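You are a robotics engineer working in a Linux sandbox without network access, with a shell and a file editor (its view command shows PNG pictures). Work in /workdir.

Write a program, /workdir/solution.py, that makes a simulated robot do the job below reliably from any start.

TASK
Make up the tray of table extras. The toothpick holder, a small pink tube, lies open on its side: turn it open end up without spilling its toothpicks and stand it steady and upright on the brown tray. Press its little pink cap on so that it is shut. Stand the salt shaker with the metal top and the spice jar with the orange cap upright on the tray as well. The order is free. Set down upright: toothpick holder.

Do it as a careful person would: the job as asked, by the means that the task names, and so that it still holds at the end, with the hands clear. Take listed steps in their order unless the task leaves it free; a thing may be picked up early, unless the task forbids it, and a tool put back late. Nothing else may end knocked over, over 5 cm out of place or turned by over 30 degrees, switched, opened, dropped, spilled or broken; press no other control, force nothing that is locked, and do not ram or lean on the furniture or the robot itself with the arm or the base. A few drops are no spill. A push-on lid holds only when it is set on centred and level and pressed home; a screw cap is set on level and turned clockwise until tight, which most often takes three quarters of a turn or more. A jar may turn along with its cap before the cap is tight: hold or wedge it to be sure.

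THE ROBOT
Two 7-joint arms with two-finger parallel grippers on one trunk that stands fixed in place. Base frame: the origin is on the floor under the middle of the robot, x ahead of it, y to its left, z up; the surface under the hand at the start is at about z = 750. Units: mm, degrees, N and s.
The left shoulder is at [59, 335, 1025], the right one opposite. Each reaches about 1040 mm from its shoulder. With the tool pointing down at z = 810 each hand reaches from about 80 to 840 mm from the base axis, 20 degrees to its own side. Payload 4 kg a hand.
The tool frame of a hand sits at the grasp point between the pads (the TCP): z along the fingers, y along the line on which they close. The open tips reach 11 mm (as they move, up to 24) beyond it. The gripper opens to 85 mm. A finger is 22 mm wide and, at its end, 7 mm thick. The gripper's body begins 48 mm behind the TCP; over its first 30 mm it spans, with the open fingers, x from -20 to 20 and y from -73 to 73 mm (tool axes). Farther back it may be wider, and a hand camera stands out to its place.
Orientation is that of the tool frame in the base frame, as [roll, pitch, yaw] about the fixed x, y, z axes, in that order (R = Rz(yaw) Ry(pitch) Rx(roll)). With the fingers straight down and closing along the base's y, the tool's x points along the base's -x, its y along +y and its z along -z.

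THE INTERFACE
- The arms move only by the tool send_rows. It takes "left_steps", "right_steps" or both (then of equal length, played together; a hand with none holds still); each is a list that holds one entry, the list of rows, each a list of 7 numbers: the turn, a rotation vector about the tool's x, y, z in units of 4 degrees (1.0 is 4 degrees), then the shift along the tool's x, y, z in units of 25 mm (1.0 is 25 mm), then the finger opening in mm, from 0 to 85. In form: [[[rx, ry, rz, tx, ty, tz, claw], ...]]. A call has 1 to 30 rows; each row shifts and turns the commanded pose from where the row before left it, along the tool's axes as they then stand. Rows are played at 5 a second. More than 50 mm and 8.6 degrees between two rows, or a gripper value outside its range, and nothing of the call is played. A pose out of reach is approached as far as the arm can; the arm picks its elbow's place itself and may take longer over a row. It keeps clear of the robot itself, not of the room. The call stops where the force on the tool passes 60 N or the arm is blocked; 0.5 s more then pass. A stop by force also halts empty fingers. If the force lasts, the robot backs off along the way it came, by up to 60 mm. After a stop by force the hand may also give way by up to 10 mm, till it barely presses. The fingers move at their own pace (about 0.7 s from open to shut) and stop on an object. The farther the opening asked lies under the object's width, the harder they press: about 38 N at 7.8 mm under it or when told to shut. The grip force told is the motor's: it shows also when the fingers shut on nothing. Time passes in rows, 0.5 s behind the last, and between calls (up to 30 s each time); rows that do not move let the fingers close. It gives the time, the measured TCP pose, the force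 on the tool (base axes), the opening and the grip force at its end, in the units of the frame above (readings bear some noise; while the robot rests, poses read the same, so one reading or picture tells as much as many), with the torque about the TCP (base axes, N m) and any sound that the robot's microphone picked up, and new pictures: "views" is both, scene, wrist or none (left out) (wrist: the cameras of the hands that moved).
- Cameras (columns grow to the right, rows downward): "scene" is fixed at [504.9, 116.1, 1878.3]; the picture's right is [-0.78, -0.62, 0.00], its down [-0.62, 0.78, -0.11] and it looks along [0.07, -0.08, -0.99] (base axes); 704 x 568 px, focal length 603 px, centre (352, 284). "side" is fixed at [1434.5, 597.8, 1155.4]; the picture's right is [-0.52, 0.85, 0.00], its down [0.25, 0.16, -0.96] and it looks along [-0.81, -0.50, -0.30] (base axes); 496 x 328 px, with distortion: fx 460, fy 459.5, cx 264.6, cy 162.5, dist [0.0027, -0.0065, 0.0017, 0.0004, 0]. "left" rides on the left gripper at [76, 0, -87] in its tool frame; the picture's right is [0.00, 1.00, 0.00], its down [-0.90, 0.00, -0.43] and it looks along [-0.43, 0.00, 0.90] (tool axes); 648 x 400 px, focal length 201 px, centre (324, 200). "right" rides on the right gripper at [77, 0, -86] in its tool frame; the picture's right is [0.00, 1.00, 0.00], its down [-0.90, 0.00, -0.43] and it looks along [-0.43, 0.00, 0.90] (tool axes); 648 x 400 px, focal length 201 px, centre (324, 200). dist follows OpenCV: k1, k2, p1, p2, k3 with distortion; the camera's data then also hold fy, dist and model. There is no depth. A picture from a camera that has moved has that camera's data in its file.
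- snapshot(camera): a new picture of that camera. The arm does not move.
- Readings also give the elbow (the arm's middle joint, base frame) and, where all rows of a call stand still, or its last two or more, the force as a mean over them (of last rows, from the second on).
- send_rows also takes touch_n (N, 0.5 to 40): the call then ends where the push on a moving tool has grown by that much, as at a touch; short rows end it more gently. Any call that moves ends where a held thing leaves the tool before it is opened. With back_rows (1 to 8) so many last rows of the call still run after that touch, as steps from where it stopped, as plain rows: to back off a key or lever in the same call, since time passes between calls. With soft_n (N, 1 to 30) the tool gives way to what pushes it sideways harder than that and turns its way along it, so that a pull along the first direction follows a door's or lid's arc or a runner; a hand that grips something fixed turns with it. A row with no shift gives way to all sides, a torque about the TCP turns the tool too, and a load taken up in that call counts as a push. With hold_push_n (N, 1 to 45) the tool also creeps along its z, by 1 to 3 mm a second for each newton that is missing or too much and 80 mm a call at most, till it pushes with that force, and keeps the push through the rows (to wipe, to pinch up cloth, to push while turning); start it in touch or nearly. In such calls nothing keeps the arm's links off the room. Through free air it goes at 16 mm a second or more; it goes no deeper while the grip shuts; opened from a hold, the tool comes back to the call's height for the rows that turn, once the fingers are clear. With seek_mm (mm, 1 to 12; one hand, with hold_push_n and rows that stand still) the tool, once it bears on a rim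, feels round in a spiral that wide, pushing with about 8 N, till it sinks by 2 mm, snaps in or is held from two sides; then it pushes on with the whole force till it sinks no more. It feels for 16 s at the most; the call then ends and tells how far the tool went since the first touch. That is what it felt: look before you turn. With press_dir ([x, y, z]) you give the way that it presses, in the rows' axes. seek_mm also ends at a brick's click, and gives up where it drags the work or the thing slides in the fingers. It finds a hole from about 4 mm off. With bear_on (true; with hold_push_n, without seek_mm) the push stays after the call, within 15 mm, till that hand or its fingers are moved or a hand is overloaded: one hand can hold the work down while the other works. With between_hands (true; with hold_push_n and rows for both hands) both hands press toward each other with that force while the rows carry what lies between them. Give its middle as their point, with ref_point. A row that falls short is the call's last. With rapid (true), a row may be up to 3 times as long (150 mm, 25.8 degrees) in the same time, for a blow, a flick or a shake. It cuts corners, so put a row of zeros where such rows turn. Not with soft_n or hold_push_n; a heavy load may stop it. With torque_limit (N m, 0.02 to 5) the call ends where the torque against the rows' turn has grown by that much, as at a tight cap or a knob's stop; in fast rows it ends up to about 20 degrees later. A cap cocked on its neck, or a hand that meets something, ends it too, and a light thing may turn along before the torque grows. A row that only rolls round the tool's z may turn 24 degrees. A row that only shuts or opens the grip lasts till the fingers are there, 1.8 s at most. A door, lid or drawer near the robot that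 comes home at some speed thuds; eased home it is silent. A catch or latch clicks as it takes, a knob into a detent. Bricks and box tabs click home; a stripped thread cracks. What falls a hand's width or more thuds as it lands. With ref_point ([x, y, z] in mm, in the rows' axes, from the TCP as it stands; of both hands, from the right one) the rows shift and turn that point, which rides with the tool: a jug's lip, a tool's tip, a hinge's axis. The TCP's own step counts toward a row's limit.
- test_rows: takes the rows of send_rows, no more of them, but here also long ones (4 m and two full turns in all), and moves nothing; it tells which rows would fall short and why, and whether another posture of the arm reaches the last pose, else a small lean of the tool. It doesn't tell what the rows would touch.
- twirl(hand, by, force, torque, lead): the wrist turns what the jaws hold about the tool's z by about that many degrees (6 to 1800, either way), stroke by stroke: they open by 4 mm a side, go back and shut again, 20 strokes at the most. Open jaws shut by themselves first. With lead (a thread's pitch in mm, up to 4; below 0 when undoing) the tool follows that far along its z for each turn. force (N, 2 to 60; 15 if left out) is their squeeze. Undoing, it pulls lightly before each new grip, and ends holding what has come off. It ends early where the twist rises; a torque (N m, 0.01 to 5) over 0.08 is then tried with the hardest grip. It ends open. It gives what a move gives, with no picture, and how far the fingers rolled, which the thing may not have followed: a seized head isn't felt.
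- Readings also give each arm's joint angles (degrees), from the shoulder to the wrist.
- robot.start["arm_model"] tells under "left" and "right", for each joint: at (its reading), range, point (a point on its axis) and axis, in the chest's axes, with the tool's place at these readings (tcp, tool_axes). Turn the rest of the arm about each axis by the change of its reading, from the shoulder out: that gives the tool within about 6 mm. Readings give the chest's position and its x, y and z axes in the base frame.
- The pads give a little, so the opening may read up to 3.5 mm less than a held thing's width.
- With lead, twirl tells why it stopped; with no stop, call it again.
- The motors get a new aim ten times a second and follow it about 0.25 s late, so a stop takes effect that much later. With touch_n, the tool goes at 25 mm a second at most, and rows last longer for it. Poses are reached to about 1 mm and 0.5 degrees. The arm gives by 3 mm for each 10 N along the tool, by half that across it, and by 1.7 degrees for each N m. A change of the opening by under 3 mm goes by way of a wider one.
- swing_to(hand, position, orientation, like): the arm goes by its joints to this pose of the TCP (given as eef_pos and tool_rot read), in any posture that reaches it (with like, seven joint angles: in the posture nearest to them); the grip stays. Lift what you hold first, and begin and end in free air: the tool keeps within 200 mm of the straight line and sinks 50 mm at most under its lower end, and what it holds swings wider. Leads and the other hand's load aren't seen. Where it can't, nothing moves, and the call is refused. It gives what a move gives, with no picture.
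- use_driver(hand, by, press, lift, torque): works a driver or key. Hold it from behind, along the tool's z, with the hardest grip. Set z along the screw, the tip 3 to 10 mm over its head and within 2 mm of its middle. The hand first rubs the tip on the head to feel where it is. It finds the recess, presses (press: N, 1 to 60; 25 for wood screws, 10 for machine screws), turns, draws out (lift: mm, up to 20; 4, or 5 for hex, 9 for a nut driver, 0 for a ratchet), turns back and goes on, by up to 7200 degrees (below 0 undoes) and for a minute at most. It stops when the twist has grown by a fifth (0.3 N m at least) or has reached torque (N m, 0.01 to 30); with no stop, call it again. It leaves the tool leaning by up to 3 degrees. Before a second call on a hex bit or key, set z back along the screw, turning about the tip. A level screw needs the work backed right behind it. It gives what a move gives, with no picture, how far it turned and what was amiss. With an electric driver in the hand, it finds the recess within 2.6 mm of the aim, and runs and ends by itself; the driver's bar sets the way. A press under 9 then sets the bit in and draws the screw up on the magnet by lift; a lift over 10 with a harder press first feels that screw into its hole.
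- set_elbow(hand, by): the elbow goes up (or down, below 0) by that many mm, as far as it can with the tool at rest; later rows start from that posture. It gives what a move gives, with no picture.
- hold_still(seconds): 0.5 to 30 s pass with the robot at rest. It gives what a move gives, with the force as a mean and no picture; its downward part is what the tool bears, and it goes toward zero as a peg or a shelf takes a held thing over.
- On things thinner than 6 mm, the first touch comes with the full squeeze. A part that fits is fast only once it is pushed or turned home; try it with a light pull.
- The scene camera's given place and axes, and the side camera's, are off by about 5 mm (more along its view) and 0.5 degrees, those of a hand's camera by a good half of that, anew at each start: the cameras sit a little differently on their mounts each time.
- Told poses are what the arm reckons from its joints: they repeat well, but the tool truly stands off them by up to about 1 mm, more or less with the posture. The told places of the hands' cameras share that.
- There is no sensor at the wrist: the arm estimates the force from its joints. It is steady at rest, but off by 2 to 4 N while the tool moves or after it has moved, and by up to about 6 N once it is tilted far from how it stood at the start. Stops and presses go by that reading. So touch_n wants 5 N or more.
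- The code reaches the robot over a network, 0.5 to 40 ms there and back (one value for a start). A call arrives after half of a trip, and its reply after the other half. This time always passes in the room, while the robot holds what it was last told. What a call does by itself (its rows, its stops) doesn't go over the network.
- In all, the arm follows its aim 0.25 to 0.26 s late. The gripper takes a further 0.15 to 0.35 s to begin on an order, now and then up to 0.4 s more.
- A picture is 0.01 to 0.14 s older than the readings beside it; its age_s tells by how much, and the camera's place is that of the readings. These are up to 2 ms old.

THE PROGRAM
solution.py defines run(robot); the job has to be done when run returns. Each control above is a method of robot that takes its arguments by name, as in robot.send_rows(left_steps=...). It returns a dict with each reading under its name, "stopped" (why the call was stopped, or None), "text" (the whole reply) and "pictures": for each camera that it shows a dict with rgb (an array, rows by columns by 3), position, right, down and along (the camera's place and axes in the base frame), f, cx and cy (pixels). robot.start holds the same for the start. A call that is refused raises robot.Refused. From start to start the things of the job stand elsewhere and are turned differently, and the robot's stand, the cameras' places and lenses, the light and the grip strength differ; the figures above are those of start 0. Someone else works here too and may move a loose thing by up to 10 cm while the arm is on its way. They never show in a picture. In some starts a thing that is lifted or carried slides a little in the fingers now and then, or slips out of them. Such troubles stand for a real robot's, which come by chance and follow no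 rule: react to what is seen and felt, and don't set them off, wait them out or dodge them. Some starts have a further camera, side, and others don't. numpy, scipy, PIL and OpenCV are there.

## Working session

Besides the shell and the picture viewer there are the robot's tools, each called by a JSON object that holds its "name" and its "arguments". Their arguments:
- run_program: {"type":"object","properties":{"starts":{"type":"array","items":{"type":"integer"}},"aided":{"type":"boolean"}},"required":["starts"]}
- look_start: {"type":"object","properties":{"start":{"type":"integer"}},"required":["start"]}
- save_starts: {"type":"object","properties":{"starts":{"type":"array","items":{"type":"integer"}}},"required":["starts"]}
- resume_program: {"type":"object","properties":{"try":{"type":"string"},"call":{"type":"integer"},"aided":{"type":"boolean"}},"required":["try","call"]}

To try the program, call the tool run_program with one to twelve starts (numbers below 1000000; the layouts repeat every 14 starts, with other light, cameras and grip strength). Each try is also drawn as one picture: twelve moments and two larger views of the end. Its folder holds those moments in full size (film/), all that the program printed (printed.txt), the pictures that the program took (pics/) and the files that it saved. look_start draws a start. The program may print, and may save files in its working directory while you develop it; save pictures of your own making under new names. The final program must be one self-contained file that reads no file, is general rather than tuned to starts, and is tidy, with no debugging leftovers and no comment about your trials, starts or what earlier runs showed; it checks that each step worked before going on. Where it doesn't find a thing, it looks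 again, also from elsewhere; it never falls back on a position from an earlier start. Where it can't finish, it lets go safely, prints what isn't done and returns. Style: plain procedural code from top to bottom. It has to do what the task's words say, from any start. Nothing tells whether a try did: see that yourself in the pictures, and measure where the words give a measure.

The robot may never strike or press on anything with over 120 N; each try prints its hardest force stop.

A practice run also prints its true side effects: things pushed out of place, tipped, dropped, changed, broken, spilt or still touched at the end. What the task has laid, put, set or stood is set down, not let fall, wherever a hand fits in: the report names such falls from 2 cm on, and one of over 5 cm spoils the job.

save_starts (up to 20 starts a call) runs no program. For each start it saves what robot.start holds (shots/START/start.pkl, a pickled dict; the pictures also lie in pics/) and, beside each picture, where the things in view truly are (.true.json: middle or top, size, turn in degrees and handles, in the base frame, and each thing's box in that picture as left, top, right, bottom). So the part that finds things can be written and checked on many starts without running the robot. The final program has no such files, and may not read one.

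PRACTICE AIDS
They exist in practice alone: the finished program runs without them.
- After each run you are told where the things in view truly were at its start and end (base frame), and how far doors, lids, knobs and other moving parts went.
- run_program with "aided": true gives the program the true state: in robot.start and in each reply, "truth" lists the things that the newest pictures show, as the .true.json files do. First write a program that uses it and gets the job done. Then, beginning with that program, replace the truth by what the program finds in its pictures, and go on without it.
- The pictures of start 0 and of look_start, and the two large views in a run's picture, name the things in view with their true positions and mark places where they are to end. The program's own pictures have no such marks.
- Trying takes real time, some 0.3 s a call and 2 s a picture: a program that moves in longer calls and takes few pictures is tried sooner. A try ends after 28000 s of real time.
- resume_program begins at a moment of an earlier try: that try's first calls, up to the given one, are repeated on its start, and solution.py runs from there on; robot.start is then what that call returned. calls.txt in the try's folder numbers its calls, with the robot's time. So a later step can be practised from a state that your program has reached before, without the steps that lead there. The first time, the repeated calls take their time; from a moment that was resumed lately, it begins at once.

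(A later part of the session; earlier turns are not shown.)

```bash
cd /workdir && wc -l src/*.py && cat src/a_head.py && cat mk.sh && cat ed1.py
```

```text
  128 src/a_head.py
  211 src/b_see.py
  242 src/c_arm.py
  512 src/d_steps.py
 1093 total
"""Make up the tray of table extras.

The salt shaker and the spice jar are stood on the tray.  The toothpick holder is laid on the tray,
gripped again at a slant and turned open end up, and its cap is pressed on.

Lengths are in mm and angles in degrees.  A pose is (x, y, z, yaw, lean): the fingers close along a
level line, the hand camera is on the side that yaw points to, and lean tips the fingers from straight
down toward that side.  A thing is a dict: "at" (x, y), "lying", and "heading", which for a lying
thing points from its top to its foot.
"""
import itertools

import cv2
import numpy as np
from scipy.optimize import least_squares
from scipy.spatial.transform import Rotation

SALT, SPICE, HOLDER, CAP = "salt shaker", "spice jar", "toothpick holder", "holder cap"
NAMES = (SALT, SPICE, HOLDER, CAP)
HANDS = ("left", "right")

TABLE, TRAY_FLOOR, TRAY_RIM = 750.0, 754.0, 772.0
TRAY_HALF = np.array([215.0, 160.0])
WORKSPACE = np.array([[130.0, -620.0], [1130.0, 620.0]])
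LENGTH = {SALT: 88.0, SPICE: 100.0, HOLDER: 62.0, CAP: 11.0}
RADIUS = {SALT: 21.0, SPICE: 21.5, HOLDER: 14.5, CAP: 14.5}
# Rings (height over the foot, half width) round the part of each thing that has its telltale colour.
RINGS = {SPICE: [(84, 21.3), (99, 21.3), (100, 20)],
         HOLDER: [(0, 13.7), (1.5, 14.5), (62, 14.5)],
         CAP: [(0, 12), (3, 14.5), (9.5, 14.5), (11, 13)]}
CAP_SEAT = 59.0
DOME_HEIGHT, DOME_RADIUS = 78.0, 16.0

OPENING = {SALT: 65.0, SPICE: 65.0, HOLDER: 50.0, CAP: 45.0}
GRIP_HEIGHT = {SALT: 54.0, SPICE: 64.0, HOLDER: 45.0}
FINGER_REACH, FINGER_HALF_WIDTH = 23.6, 11.0
HOVER, CRUISE = 895.0, 1100.0
SHOULDER = {"left": np.array([59.0, 335.0, 1025.0]), "right": np.array([59.0, -335.0, 1025.0])}
PARKED = {"left": np.array([-60.0, 0, 0, 90, 0, 90, 0]), "right": np.array([60.0, 0, 0, 90, 0, 90, 0])}
WRIST_LENGTH = 309.0
CAMERA_PLACE = np.array([76.0, 0.0, -87.0])
UP = np.array([0.0, 0.0, 1.0])

job = {}
random = np.random.default_rng(0)


# ---------------------------------------------------------------- geometry

def wrap(angle, period=360):
    return (np.asarray(angle) + period / 2) % period - period / 2


def toward(angle):
    """Level unit vector(s) at this bearing."""
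    return np.stack([np.cos(np.radians(angle)), np.sin(np.radians(angle))], -1)


def bearing(vector):
    return np.degrees(np.arctan2(vector[..., 1], vector[..., 0]))


def size_of(vector):
    return np.linalg.norm(vector, axis=-1)


def axes_of(pose):
    """The tool's axes, as columns, at the pose(s)."""
    yaw, lean = np.radians(pose[..., 3]), np.radians(pose[..., 4])
    c, s, cl, sl = np.cos(yaw), np.sin(yaw), np.cos(lean), np.sin(lean)
    return np.stack([np.stack([c * cl, s * cl, sl], -1), np.stack([s, -c, 0 * c], -1),
                     np.stack([c * sl, s * sl, -cl], -1)], -1)


def changed(pose, up=0.0, back=0.0, lean=0.0):
    """The pose(s) shifted up, drawn back along the fingers and leant further."""
    result = np.array(pose, float)
    result[..., :3] -= back * axes_of(result)[..., 2]
    result[..., 2] += up
    result[..., 4] += lean
    return result


def at_height(pose, height):
    return changed(pose, up=height - pose[..., 2])


def inside_tray(point):
    """How far the point(s) lie inside the tray's outer edge; below 0 when outside."""
    tray = job["tray"]
    offset = np.asarray(point)[..., :2] - tray["at"]
    over = np.abs(offset @ toward([tray["heading"], tray["heading"] + 90]).T) - (TRAY_HALF - 35)
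    return 35 - size_of(np.maximum(over, 0)) - np.minimum(over.max(-1), 0)


def ground_at(point):
    return np.where(inside_tray(point) > 0, TRAY_FLOOR, TABLE) if "tray" in job else TABLE


def in_workspace(point):
    return bool(np.all(point[:2] > WORKSPACE[0]) and np.all(point[:2] < WORKSPACE[1]))


def placed(name, thing, local):
    """Base-frame places of points given in a thing's own frame, whose z runs from its foot to its top."""
    ahead, aside = np.pad(toward([thing["heading"], thing["heading"] + 90]), ((0, 0), (0, 1)))
    origin = np.array([*thing["at"], ground_at(thing["at"]) + thing.get("rise", 0)])
    if thing["lying"]:
        return origin + UP * RADIUS[name] + ahead * LENGTH[name] / 2 + local @ np.array([UP, aside, -ahead])
    return origin + local @ np.array([ahead, aside, UP])


def ring_points(rings, square=False):
    """Points on circles, or on squares with rounded corners."""
    unit = toward(np.arange(0, 360, 7.5))
    if square:
        unit = unit / (np.abs(unit) ** 3.6).sum(1, keepdims=True) ** (1 / 3.6)
    return np.vstack([np.column_stack([unit * half, np.full(len(unit), height)]) for height, half in rings])


def coloured_part(name):
    """Points round the coloured part of a thing, in its own frame."""
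    rings = RINGS[name]
    if name == HOLDER and job["shut"]:
        rings = rings + [(CAP_SEAT + height, half) for height, half in RINGS[CAP]]
    return ring_points(rings, square=name != SPICE)


#!/bin/bash
# mk.sh [final]
cat src/*.py > solution.py; [ "$1" = final ] || cat dev.py >> solution.py; python -m pyflakes solution.py 2>/dev/null; python -c "import ast;ast.parse(open('solution.py').read())"; wc -l solution.py
import re
def sub(f,a,b):
    s=open(f).read();assert s.count(a)==1,(f,s.count(a),a);open(f,'w').write(s.replace(a,b))
def fn(f,name,new):
    s=open(f).read();m=re.search(r'^def %s\(.*?(?=^def |^# ------|\Z)'%name,s,re.S|re.M);assert m,name
    open(f,'w').write(s[:m.start()]+(new.strip('\n')+'\n\n\n' if new else '')+s[m.end():])
A,B,C,D=['src/%s.py'%n for n in('a_head','b_see','c_arm','d_steps')]
```

```bash
cd /workdir && cat src/b_see.py
```

```text
# ---------------------------------------------------------------- pictures

def camera_axes(picture):
    return np.array([picture["right"], picture["down"], picture["along"]])


def developed(camera, picture):
    """The picture with its camera's colour cast and mounting error taken out."""
    image = picture["rgb"].astype(np.float32) / 255
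    if camera not in job["white"]:
        hsv = cv2.cvtColor(image, cv2.COLOR_RGB2HSV)
        grey = (hsv[..., 1] < 0.3) & (hsv[..., 2] > np.percentile(hsv[..., 2], 40))
        job["white"][camera] = np.median(image[grey], 0)
    position = picture["position"] + job["mount offset"].get(camera, np.zeros(3)) @ camera_axes(picture)
    return dict(picture, camera=camera, position=position, image=image * 0.5 / job["white"][camera])


def look(camera):
    return developed(camera, job["robot"].snapshot(camera=camera)["pictures"][camera])


def project(picture, points):
    offset = points - picture["position"]
    depth = np.maximum(offset @ picture["along"], 1)
    return np.stack([picture["cx"] + picture["f"] * (offset @ picture["right"]) / depth,
                     picture["cy"] + picture["f"] * (offset @ picture["down"]) / depth], -1)


def back_project(picture, pixels, height):
    """Where the rays through the pixel(s) meet this height."""
    slopes = (pixels - [picture["cx"], picture["cy"]]) / picture["f"]
    rays = picture["along"] + slopes @ camera_axes(picture)[:2]
    reach = (height - picture["position"][2]) / np.minimum(rays[..., 2:], -1e-3)
    return (picture["position"] + rays * reach)[..., :2]


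def sample(picture, image, points):
    """The image's values at a two-dimensional array of points, and which of them are in view."""
    pixels = project(picture, points).astype(np.float32)
    in_view = np.all((pixels > 3) & (pixels < np.array(image.shape[1::-1]) - 4), -1)
    return cv2.remap(image, pixels, None, cv2.INTER_LINEAR, borderMode=cv2.BORDER_REPLICATE), in_view


def level_grid(low, high, height, step):
    x, y = np.meshgrid(np.arange(low[0], high[0], step), np.arange(low[1], high[1], step), indexing="ij")
    return np.stack([x, y, np.full_like(x, height)], -1)


def disc(radius):
    return cv2.getStructuringElement(cv2.MORPH_ELLIPSE, (2 * int(radius) + 1,) * 2)


def colour_mask(image, colour):
    hue, saturation, value = cv2.split(cv2.cvtColor(image, cv2.COLOR_RGB2HSV))
    if colour == "pink":
        excess = (image[..., 0] + image[..., 2] - 2 * image[..., 1]) / (image.sum(-1) + 0.08)
        mask = (excess > 0.16) & (hue > 300) & (hue < 358)
    elif colour == "orange":
        mask = (hue > 8) & (hue < 27.5) & (saturation > 0.55) & (value > 0.15)
    elif colour == "deep orange":
        mask = (hue > 8) & (hue < 25.5) & (saturation > 0.65) & (value > 0.12)
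    elif colour == "pale orange":
        mask = (hue > 8) & (hue < 26) & (saturation > 0.42) & (value > 0.33)
    else:
        mask = (hue > 5) & (hue < 38) & (saturation > 0.15) & (saturation < 0.6) & (value > 0.07) & (value < 0.4)
    return mask.astype(np.uint8)


def outlines(picture, colour):
    """Convex outlines, in pixels, of the patches of this colour."""
    fine = cv2.resize(cv2.GaussianBlur(picture["image"], (0, 0), 0.6), None, fx=3, fy=3)
    mask = cv2.morphologyEx(colour_mask(fine, colour), cv2.MORPH_OPEN, disc(2 if colour == "pink" else 7))
    contours = cv2.findContours(mask, cv2.RETR_EXTERNAL, cv2.CHAIN_APPROX_SIMPLE)[0]
    hulls = [cv2.convexHull(contour)[:, 0] for contour in contours if cv2.contourArea(contour) > 250]
    return [(hull - 1) / 3 for hull in hulls if np.all((hull > 0) & (hull < np.array(mask.shape[::-1]) - 1))]


def fit_outline(name, guess, views, free_height=False):
    """Move a thing till its silhouette matches the outline in each (picture, outline); "misfit" is what remains."""
    local = coloured_part(name)
    normals = toward(np.arange(0, 360, 15)).T
    start = np.array([*guess["at"], guess["heading"], guess.get("rise", 0), 0.0])

    def moved(values):
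        return dict(guess, at=values[:2], heading=values[2], rise=values[3])

    def gaps(values):
        points = placed(name, moved(values), local)
        found = []
        for picture, outline in views:
            scale = (points.mean(0) - picture["position"]) @ picture["along"] / picture["f"]
            gap = (outline @ normals).max(0) - (project(picture, points) @ normals).max(0)
            found.append((gap - values[4]) * scale)
        return np.concatenate([*found, (values - start)[2:] * [0.003, 0.05 if free_height else 5, 1]])

    fit = least_squares(gaps, start, loss="soft_l1", f_scale=0.7, max_nfev=25)
    return dict(moved(fit.x), misfit=np.sqrt(np.mean(fit.fun ** 2)))


def best_fit(name, picture, outline):
    """The thing, standing or lying, that explains this outline best."""
    fits = [dict(misfit=np.inf)]
    middle = np.mean([height for height, _ in RINGS[name]])
    for lying in (False, True):
        patch = back_project(picture, outline, TABLE + (RADIUS[name] if lying else middle))
        centre, sides, angle = cv2.minAreaRect(patch.astype(np.float32))
        if in_workspace(np.array(centre)) and 8 < min(sides) and 24 < max(sides) < 190:
            for heading in angle + np.arange(0, 360 if name == SPICE else 180, 90) if lying else (0, 45):
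                at = centre + lying * (middle - LENGTH[name] / 2) * toward(heading)
                fits.append(fit_outline(name, dict(at=at, heading=heading, lying=lying), [(picture, outline)]))
    return min(fits, key=lambda fit: fit["misfit"])


def likenesses(name, picture, near=None):
    """What looks like this thing in the picture, or in its part near a place; the best match comes first."""
    if name == SALT:
        found = domes(picture, *(WORKSPACE if near is None else (near - 160, near + 160)))
    else:
        found = []
        for colour in ("orange", "deep orange", "pale orange") if name == SPICE else ("pink",):
            for outline in outlines(picture, colour):
                fit = best_fit(name, picture, outline)
                rival = {HOLDER: CAP, CAP: HOLDER}.get(name)
                if fit["misfit"] < 2.2 and not (rival and best_fit(rival, picture, outline)["misfit"] < fit["misfit"]):
                    found.append(fit)
    if near is not None:
        found = [thing for thing in found if size_of(thing["at"] - near) < 130]
    elif picture["camera"] != "scene":
        steep = 1.2 * (picture["position"][2] - TABLE)
        found = [thing for thing in found if size_of(thing["at"] - picture["position"][:2]) < steep]
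    return sorted(found, key=lambda thing: thing["misfit"])


def domes(picture, low, high):
    """Places that look like the salt shaker's top: a glinting, colourless disc of its size at its height."""
    step = 1.5
    grid = level_grid(low, high, TABLE + DOME_HEIGHT, step)
    blur = 0.45 * picture["f"] * step / (picture["position"][2] - TABLE - DOME_HEIGHT)
    view, in_view = sample(picture, cv2.GaussianBlur(picture["image"], (0, 0), max(blur, 0.3)), grid)
    colours, shade = np.log(view + 0.05), np.log(view.mean(-1) + 0.05)
    slope = np.stack(np.gradient(cv2.GaussianBlur(shade, (0, 0), 0.8)), -1)

    def over_disc(values):
        return cv2.filter2D(values, -1, disc(11 / step) / disc(11 / step).sum())

    rims = []
    for out in toward(np.arange(0, 360, 15)).astype(np.float32):
        edge = np.abs(slope @ out) - np.abs(slope @ np.float32([-out[1], out[0]]))
        shifts = [-np.round(out * (DOME_RADIUS + extra) / step).astype(int) for extra in (-1.5, 0, 1.5)]
        rims.append(np.max([np.roll(edge, shift, (0, 1)) for shift in shifts], 0))
    rims = np.array(rims)
    rim = cv2.GaussianBlur(np.clip(rims / 0.1, -0.5, 1).mean(0), (0, 0), 0.7)
    glint = cv2.dilate(shade - cv2.medianBlur(shade, 5), disc(9 / step))
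    grain = over_disc(np.abs(shade - cv2.GaussianBlur(shade, (0, 0), 1.5)))
    tint = (np.abs(over_disc(colours[..., 0] - colours[..., 1]) - 0.05)
            + np.abs(over_disc(colours[..., 1] - colours[..., 2]) - 0.13))
    score = (rim + 0.3 * np.minimum(glint / 0.5, 1) + 0.3 * np.minimum(grain / 0.06, 1) - tint
             - 0.3 * np.maximum(np.abs(over_disc(shade) - np.log(0.28)) - 0.3, 0)) * in_view
    peaks = np.argwhere((score == cv2.dilate(score, disc(20 / step))) & (score > 1.05))
    return [dict(at=grid[i, j, :2], heading=0.0, lying=False, misfit=1.6 - score[i, j]) for i, j in peaks]


def find_tray(picture):
    """The tray as the rectangle of its size that is most brown inside and least brown around, or None."""
    step = 5.0
    grid = level_grid(WORKSPACE[0] - 200, WORKSPACE[1] + 200, TRAY_RIM - 4, step)
    brown = colour_mask(cv2.GaussianBlur(picture["image"], (0, 0), 2), "brown").astype(np.float32)
    view, in_view = sample(picture, brown, grid)
    view = (view - 0.4) * in_view
    cells = level_grid((-300, -300), (301, 301), 0, step)[..., :2]
    best = dict(score=0.0)
    for heading in np.arange(0, 180, 2.0):
        over = (np.abs(cells @ toward([heading, heading + 90]).T) - TRAY_HALF).max(-1)
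        kernel = (over < 0) * (1 + 2.0 * (over > -30)) - 3.0 * ((over >= 0) & (over < 30))
        scores = cv2.filter2D(view, -1, kernel / (0.6 * kernel[kernel > 0].sum() - 0.4 * kernel[kernel < 0].sum()))
        index = np.unravel_index(scores.argmax(), scores.shape)
        if scores[index] > best["score"]:
            best = dict(at=grid[index][:2], heading=heading, score=scores[index])
    return best if best["score"] > 0.35 else None


def mouth_shade(picture, holder):
    """Brightness of the holder's top end where an open mouth is dark, as a share of that where it is light."""
    top = LENGTH[HOLDER]
    if holder["lying"]:
        regions = level_grid((2, -9), (10, 10), top, 1.0), level_grid((-9, -7), (-2, 8), top, 1.0)
    else:
        regions = level_grid((-4, -4), (5, 5), top + 4, 1.0), ring_points([(top + 2, 13)], square=True)[None]
    dark, light = (sample(picture, picture["image"][..., 0], placed(HOLDER, holder, local))[0] for local in regions)
    return np.percentile(dark, 20) / np.median(light)


def clutter_map(picture):
    """Per pixel, how much of its surroundings shows something else than bare table, tray or the job's things."""
    pixels_per_mm = picture["f"] / (picture["position"][2] - TABLE)
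    image = cv2.GaussianBlur(picture["image"], (0, 0), 0.8)
    shade = np.log(image.mean(-1) + 0.05)
    lines = (np.abs(shade - cv2.medianBlur(shade, 5)) > 0.06) | (np.hypot(*np.gradient(shade)) > 0.09)
    vivid = cv2.cvtColor(image + 0.03, cv2.COLOR_RGB2HSV)[..., 1] > 0.28
    mask = cv2.morphologyEx((lines | vivid).astype(np.uint8), cv2.MORPH_CLOSE, disc(15 * pixels_per_mm))
    tray = job["tray"]
    corners = tray["at"] + np.array(list(itertools.product(*zip(-TRAY_HALF - 12, TRAY_HALF + 12)))) @ toward(
        [tray["heading"], tray["heading"] + 90])
    known = [np.column_stack([corners, np.full(4, TRAY_RIM - 10)])]
    for name, thing in job["things"].items():
        known.append(placed(name, thing, ring_points([(-8, RADIUS[name] + 12), (LENGTH[name] + 8, RADIUS[name] + 12)])))
    for points in known:
        cv2.fillConvexPoly(mask, cv2.convexHull(project(picture, points).astype(np.int32)), 0)
    return cv2.GaussianBlur(mask.astype(np.float32), (0, 0), 9 * pixels_per_mm)
```

```bash
cd /workdir && cat src/c_arm.py
```

```text
# ---------------------------------------------------------------- moving the arms

def reading(hand, name):
    return np.array(job["now"][f"{hand}_{name}"], float)


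def tool_axes(hand):
    return Rotation.from_euler("xyz", reading(hand, "tool_rot"), degrees=True).as_matrix()


def pose_of(hand):
    axes = tool_axes(hand)
    angles = np.arctan2([axes[0, 1], axes[2, 0]], [-axes[1, 1], -axes[2, 2]])
    return np.concatenate([reading(hand, "eef_pos"), np.degrees(angles)])


def forward(hand, postures):
    """For each row of joint angles: the TCP, the tool's axes, and a point on and the axis of each joint."""
    start = job["robot"].start
    model = start["arm_model"][hand]
    turn = np.tile(np.transpose(start["chest axes"]), (len(postures), 1, 1))
    shift = np.array(start["chest position"])
    points, axes = [], []
    for point, axis, change in zip(model["point"], model["axis"], np.radians(postures - model["at"]).T):
        points.append(turn @ point + shift)
        axes.append(turn @ axis)
        turn = turn @ Rotation.from_rotvec(np.outer(change, axis)).as_matrix()
        shift = points[-1] - turn @ point
    return turn @ model["tcp"] + shift, turn @ np.transpose(model["tool_axes"]), np.stack(points, 1), np.stack(axes, 1)


def follow(hand, postures, poses, rounds):
    """The postures that reach the poses with the least joint motion, what they miss by, and the elbow's height."""
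    for _ in range(rounds):
        tcp, turn, points, axes = forward(hand, postures)
        jacobian = np.concatenate([np.cross(axes, tcp[:, None] - points) / WRIST_LENGTH, axes], 2)
        error = np.hstack([(poses[:, :3] - tcp) / WRIST_LENGTH,
                           Rotation.from_matrix(axes_of(poses) @ turn.transpose(0, 2, 1)).as_rotvec()])
        damped = jacobian.transpose(0, 2, 1) @ jacobian + 1e-3 * np.eye(6)
        step = (jacobian @ np.linalg.solve(damped, error[..., None]))[..., 0]
        postures = postures + np.degrees(step / np.maximum(1, 2 * np.abs(step).max(1, keepdims=True)))
    return postures, size_of(error) * WRIST_LENGTH, points[:, 3, 2]


def wrist_span(hand, pose):
    return changed(pose, back=WRIST_LENGTH)[..., :3] - SHOULDER[hand]


def raised(hand, pose):
    """The pose(s) at cruising height, drawn toward the shoulder as far as the arm's reach asks."""
    high = at_height(pose, CRUISE)
    span = wrist_span(hand, high)
    share = np.sqrt(680 ** 2 - span[..., 2] ** 2) / size_of(span[..., :2])
    high[..., :2] -= span[..., :2] * np.maximum(1 - share, 0)[..., None]
    return high


def send(hand, rows, **options):
    job["now"] = job["robot"].send_rows(**{f"{hand}_steps": [rows]}, **options)
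    return not job["now"]["stopped"]


def set_fingers(hand, opening):
    job["opening"][hand] = opening
    send(hand, [[0.0] * 6 + [opening]])


def move(hand, *poses, step=25.0, **options):
    """Go through the poses along straight lines; true if the hand arrives."""
    last, axes, rows = pose_of(hand), tool_axes(hand), []
    for pose in poses:
        way = pose - last
        way[3] = wrap(way[3])
        count = int(max(size_of(way[:3]) / step, size_of(way[3:]) / 6)) + 1
        for share in np.arange(1, count + 1) / count:
            next_axes = axes_of(last + share * way)
            turn = Rotation.from_matrix(axes.T @ next_axes).as_rotvec(degrees=True)
            rows.append([*(turn / 4).tolist(), *(way[:3] @ axes / count / 25).tolist(), job["opening"][hand]])
            axes = next_axes
        last = pose
    if not all(send(hand, rows[first:first + 30], **options) for first in range(0, len(rows), 30)):
        return False
    if size_of(pose_of(hand)[:3] - last[:3]) > 2.5:
        job["now"] = job["robot"].hold_still(seconds=1.0)
    return size_of(pose_of(hand)[:3] - last[:3]) < 6


def rise(hand):
    """Go straight up out of the things, and on to cruising height."""
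    pose = pose_of(hand)
    if pose[2] < CRUISE - 10:
        clear = at_height(pose, max(pose[2], HOVER))
        move(hand, clear, raised(hand, clear))


def swing_once(hand, posture):
    """Go to a posture by the joints, or to one like it that keeps the hand high; false if that is refused."""
    while forward(hand, posture[None])[0][0, 2] < CRUISE - 10 and posture[1] > -60:
        posture[1] -= 3
    tcp, axes = forward(hand, posture[None])[:2]
    orientation = Rotation.from_matrix(axes[0]).as_euler("xyz", degrees=True)
    try:
        job["now"] = job["robot"].swing_to(hand=hand, position=tcp[0].tolist(), orientation=orientation.tolist(),
                                           like=posture.tolist())
    except job["robot"].Refused:
        return False
    return not job["now"]["stopped"]


def swing(hand, goal):
    """Take the arm in stages to a posture, or nearly, with the hand high over the table; true if it gets there."""
    rise(hand)
    start = reading(hand, "joint angles")
    stages = int(np.abs(goal - start).max() / 60) + 1
    for stage in range(1, stages + 1):
        there = any(swing_once(hand, start + (goal - start) * (stage - short) / stages) for short in (0, 0.2, 0.4))
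    return there


def park(hand):
    if np.abs(reading(hand, "joint angles") - PARKED[hand]).max() > 20:
        swing(hand, PARKED[hand])


def enter(hand, posture, pose, opening):
    """Bring this hand in from above to the first pose of a path, with the other one out of the way."""
    park(HANDS[hand == "left"])
    if not swing(hand, posture):
        return False
    job["opening"][hand] = opening
    return move(hand, raised(hand, pose), pose)


# ---------------------------------------------------------------- choosing a path

def hand_balls(opening):
    """Balls (x, y, z, radius in the tool frame) that together cover the hand and the wrist."""
    half = opening / 2
    paired = np.array([[6, half + 3, 17, 5.5], [-6, half + 3, 17, 5.5], [0, half + 4, -3, 12], [0, half + 18, -30, 16],
                       [0, 52, -65, 18], [0, 18, -70, 22], [55, 22, -151, 30]])
    single = [[0, 0, -110, 40], [-45, 0, -100, 22], [81, 0, -100, 22], [0, 0, -160, 47], [0, 0, -230, 47],
              [0, 0, -WRIST_LENGTH, 55]]
    return np.vstack([paired, paired * [1, -1, 1, 1], single])


def stretches(paths):
    """For each stretch of the paths, poses close together along it."""
    for start, end in zip(paths.swapaxes(0, 1), paths.swapaxes(0, 1)[1:]):
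        way = end - start
        count = int(max(size_of(way[:, :3]).max() / 35, size_of(way[:, 3:]).max() / 12)) + 1
        yield start[:, None] + way[:, None] * (np.arange(1, count + 1) / count)[:, None]


def crowding(paths, name):
    """A cost for each path from how near the hand, and the thing that it carries, pass to anything else."""
    balls = hand_balls(OPENING.get(name, 85))
    fingertips = balls[:, 2] > -10
    balls = np.tile(balls, (len(paths), 1, 1))
    if name:
        heights = np.linspace(RADIUS[name], max(LENGTH[name] - RADIUS[name], RADIUS[name]), 3)
        grips = paths[:, 2]
        body = placed(name, job["things"][name], np.outer(heights, UP)) - job["things"][name]["at"] @ np.eye(2, 3)
        body = (body - UP * grips[:, None, 2:3]) @ axes_of(grips)
        load = np.concatenate([body, np.full((len(paths), 3, 1), RADIUS[name])], 2)
    posts = [((0, 0), 45, 2000)] + [(SHOULDER[hand][:2], 60, 1080) for hand in HANDS]
    for other, thing in job["things"].items():
        if other != name:
            sizes = (LENGTH[other] / 2 + 3, 2 * RADIUS[other]) if thing["lying"] else (RADIUS[other], LENGTH[other])
            posts.append((thing["at"], sizes[0], TRAY_FLOOR + sizes[1]))
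    gap, risk = np.full(len(paths), np.inf), np.zeros((len(paths), balls.shape[1] + 3))
    for index, poses in enumerate(stretches(paths)):
        parts = np.concatenate([balls, load], 1) if name and 2 <= index <= 5 else balls
        centres = poses[:, :, None, :3] + parts[:, None, :, :3] @ axes_of(poses).swapaxes(-1, -2)
        radii, heights = parts[0, :, 3], centres[..., 2]
        gaps = [np.hypot(np.maximum(size_of(centres[..., :2] - at) - radius, 0), np.maximum(heights - top, 0)) - radii
                for at, radius, top in posts]
        gaps.append(4 * (heights - radii - TRAY_FLOOR)[..., np.flatnonzero(~fingertips)])
        if "tray" in job:
            inside, above = inside_tray(centres), heights - TRAY_RIM
            gaps.append(4 * (np.max([-inside, above, 0.7 * (inside + above - 2)], 0) - radii))
            clutter, in_view = sample(job["scene"], job["clutter"], centres.reshape(len(paths), -1, 3))
            clutter = np.where(in_view, clutter, 0.2).reshape(heights.shape)
            odds = np.interp(heights - radii - TABLE, [30, 50, 100, 130, 260, 290], [1, 0.5, 0.4, 0.15, 0.1, 0])
            risk[:, :len(radii)] = np.maximum(risk[:, :len(radii)], (clutter * odds).max(1))
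        gap = np.min([gap] + [values.min((1, 2)) for values in gaps], 0)
    return np.where(gap > 4, (np.maximum(45 - gap, 0) / 10) ** 2 + 8 * risk.sum(1), np.inf)


def strain(hand, paths):
    """A cost for each path from how near the arm comes to its limits on it, and the best posture to begin it in."""
    wrists = ((0, 60), (0, -60), (90, 60), (-90, 60))
    seeds = np.array([[0, 30, swivel, 80, roll, bend, 0] for swivel in (-35, 0, 35) for roll, bend in wrists], float)
    count, paths = len(paths), np.repeat(paths, len(seeds), 0)
    seeds = np.tile(seeds, (count, 1))
    seeds[:, 0] = -bearing(wrist_span(hand, paths[:, 0]))
    seeds[:, 6] = wrap(-seeds[:, 0] - paths[:, 0, 3])
    first = postures = wrap(follow(hand, seeds, paths[:, 0], 15)[0])
    low, high = np.transpose(job["robot"].start["arm_model"][hand]["range"])
    cost = np.zeros(len(paths))
    for poses in np.concatenate(list(stretches(paths)), 1).swapaxes(0, 1):
        live = np.flatnonzero(np.isfinite(cost))
        if len(live) == 0:
            break
        postures = postures.copy()
        postures[live], miss, elbow = follow(hand, postures[live], poses[live], 2)
        margin = np.minimum(postures[live] - low, high - postures[live]).min(1)
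        here = ((np.maximum(35 - margin, 0) / 10) ** 2 + np.maximum(1200 - elbow, 0) / 60
                + np.maximum(20 - np.abs(postures[live, 5]), 0) / 10
                + np.maximum(postures[live, 0] * np.sign(SHOULDER[hand][1]) - 45, 0) / 3)
        cost[live] = np.where((margin > 8) & (miss < 15) & (elbow > 1010), np.maximum(cost[live], here), np.inf)
    cost = (cost + np.abs(first[:, [2, 4]]).sum(1) / 150).reshape(count, -1)
    return cost.min(1), first.reshape(count, -1, 7)[np.arange(count), cost.argmin(1)]


def rated(paths, costs, name=None):
    """The paths that a hand can follow, best first, as (cost, index, hand, posture to begin in)."""
    ratings = []
    for hand in HANDS:
        reach = size_of(wrist_span(hand, paths))
        chosen = np.flatnonzero((reach.min(1) > 290) & (reach.max(1) < 724) & np.isfinite(costs))[:2000]
        if len(chosen) == 0:
            continue
        whole = paths[chosen]
        whole = np.concatenate([raised(hand, whole[:, :1]), whole, raised(hand, whole[:, -1:])], 1)
        cost = costs[chosen] + crowding(whole, name)
        best = np.argsort(cost + np.maximum(reach[chosen].max(1) - 690, 0) / 10)[:200]
        best = best[np.isfinite(cost[best])]
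        if len(best):
            more, postures = strain(hand, whole[best])
            ratings += zip(cost[best] + more, chosen[best], itertools.repeat(hand), postures)
    return sorted((rating for rating in ratings if np.isfinite(rating[0])), key=lambda rating: rating[0])


def begin_best(paths, costs, name=None):
    """Bring a hand to the first pose of the best of these paths; the hand and the path's index, or None."""
    ratings = rated(paths, costs, name)
    for _, index, hand, posture in ratings[:1] + ratings[len(ratings) // 4::len(ratings) // 3 + 1]:
        if enter(hand, posture, paths[index, 0], OPENING.get(name, 85.0)):
            return hand, index
    return None
```

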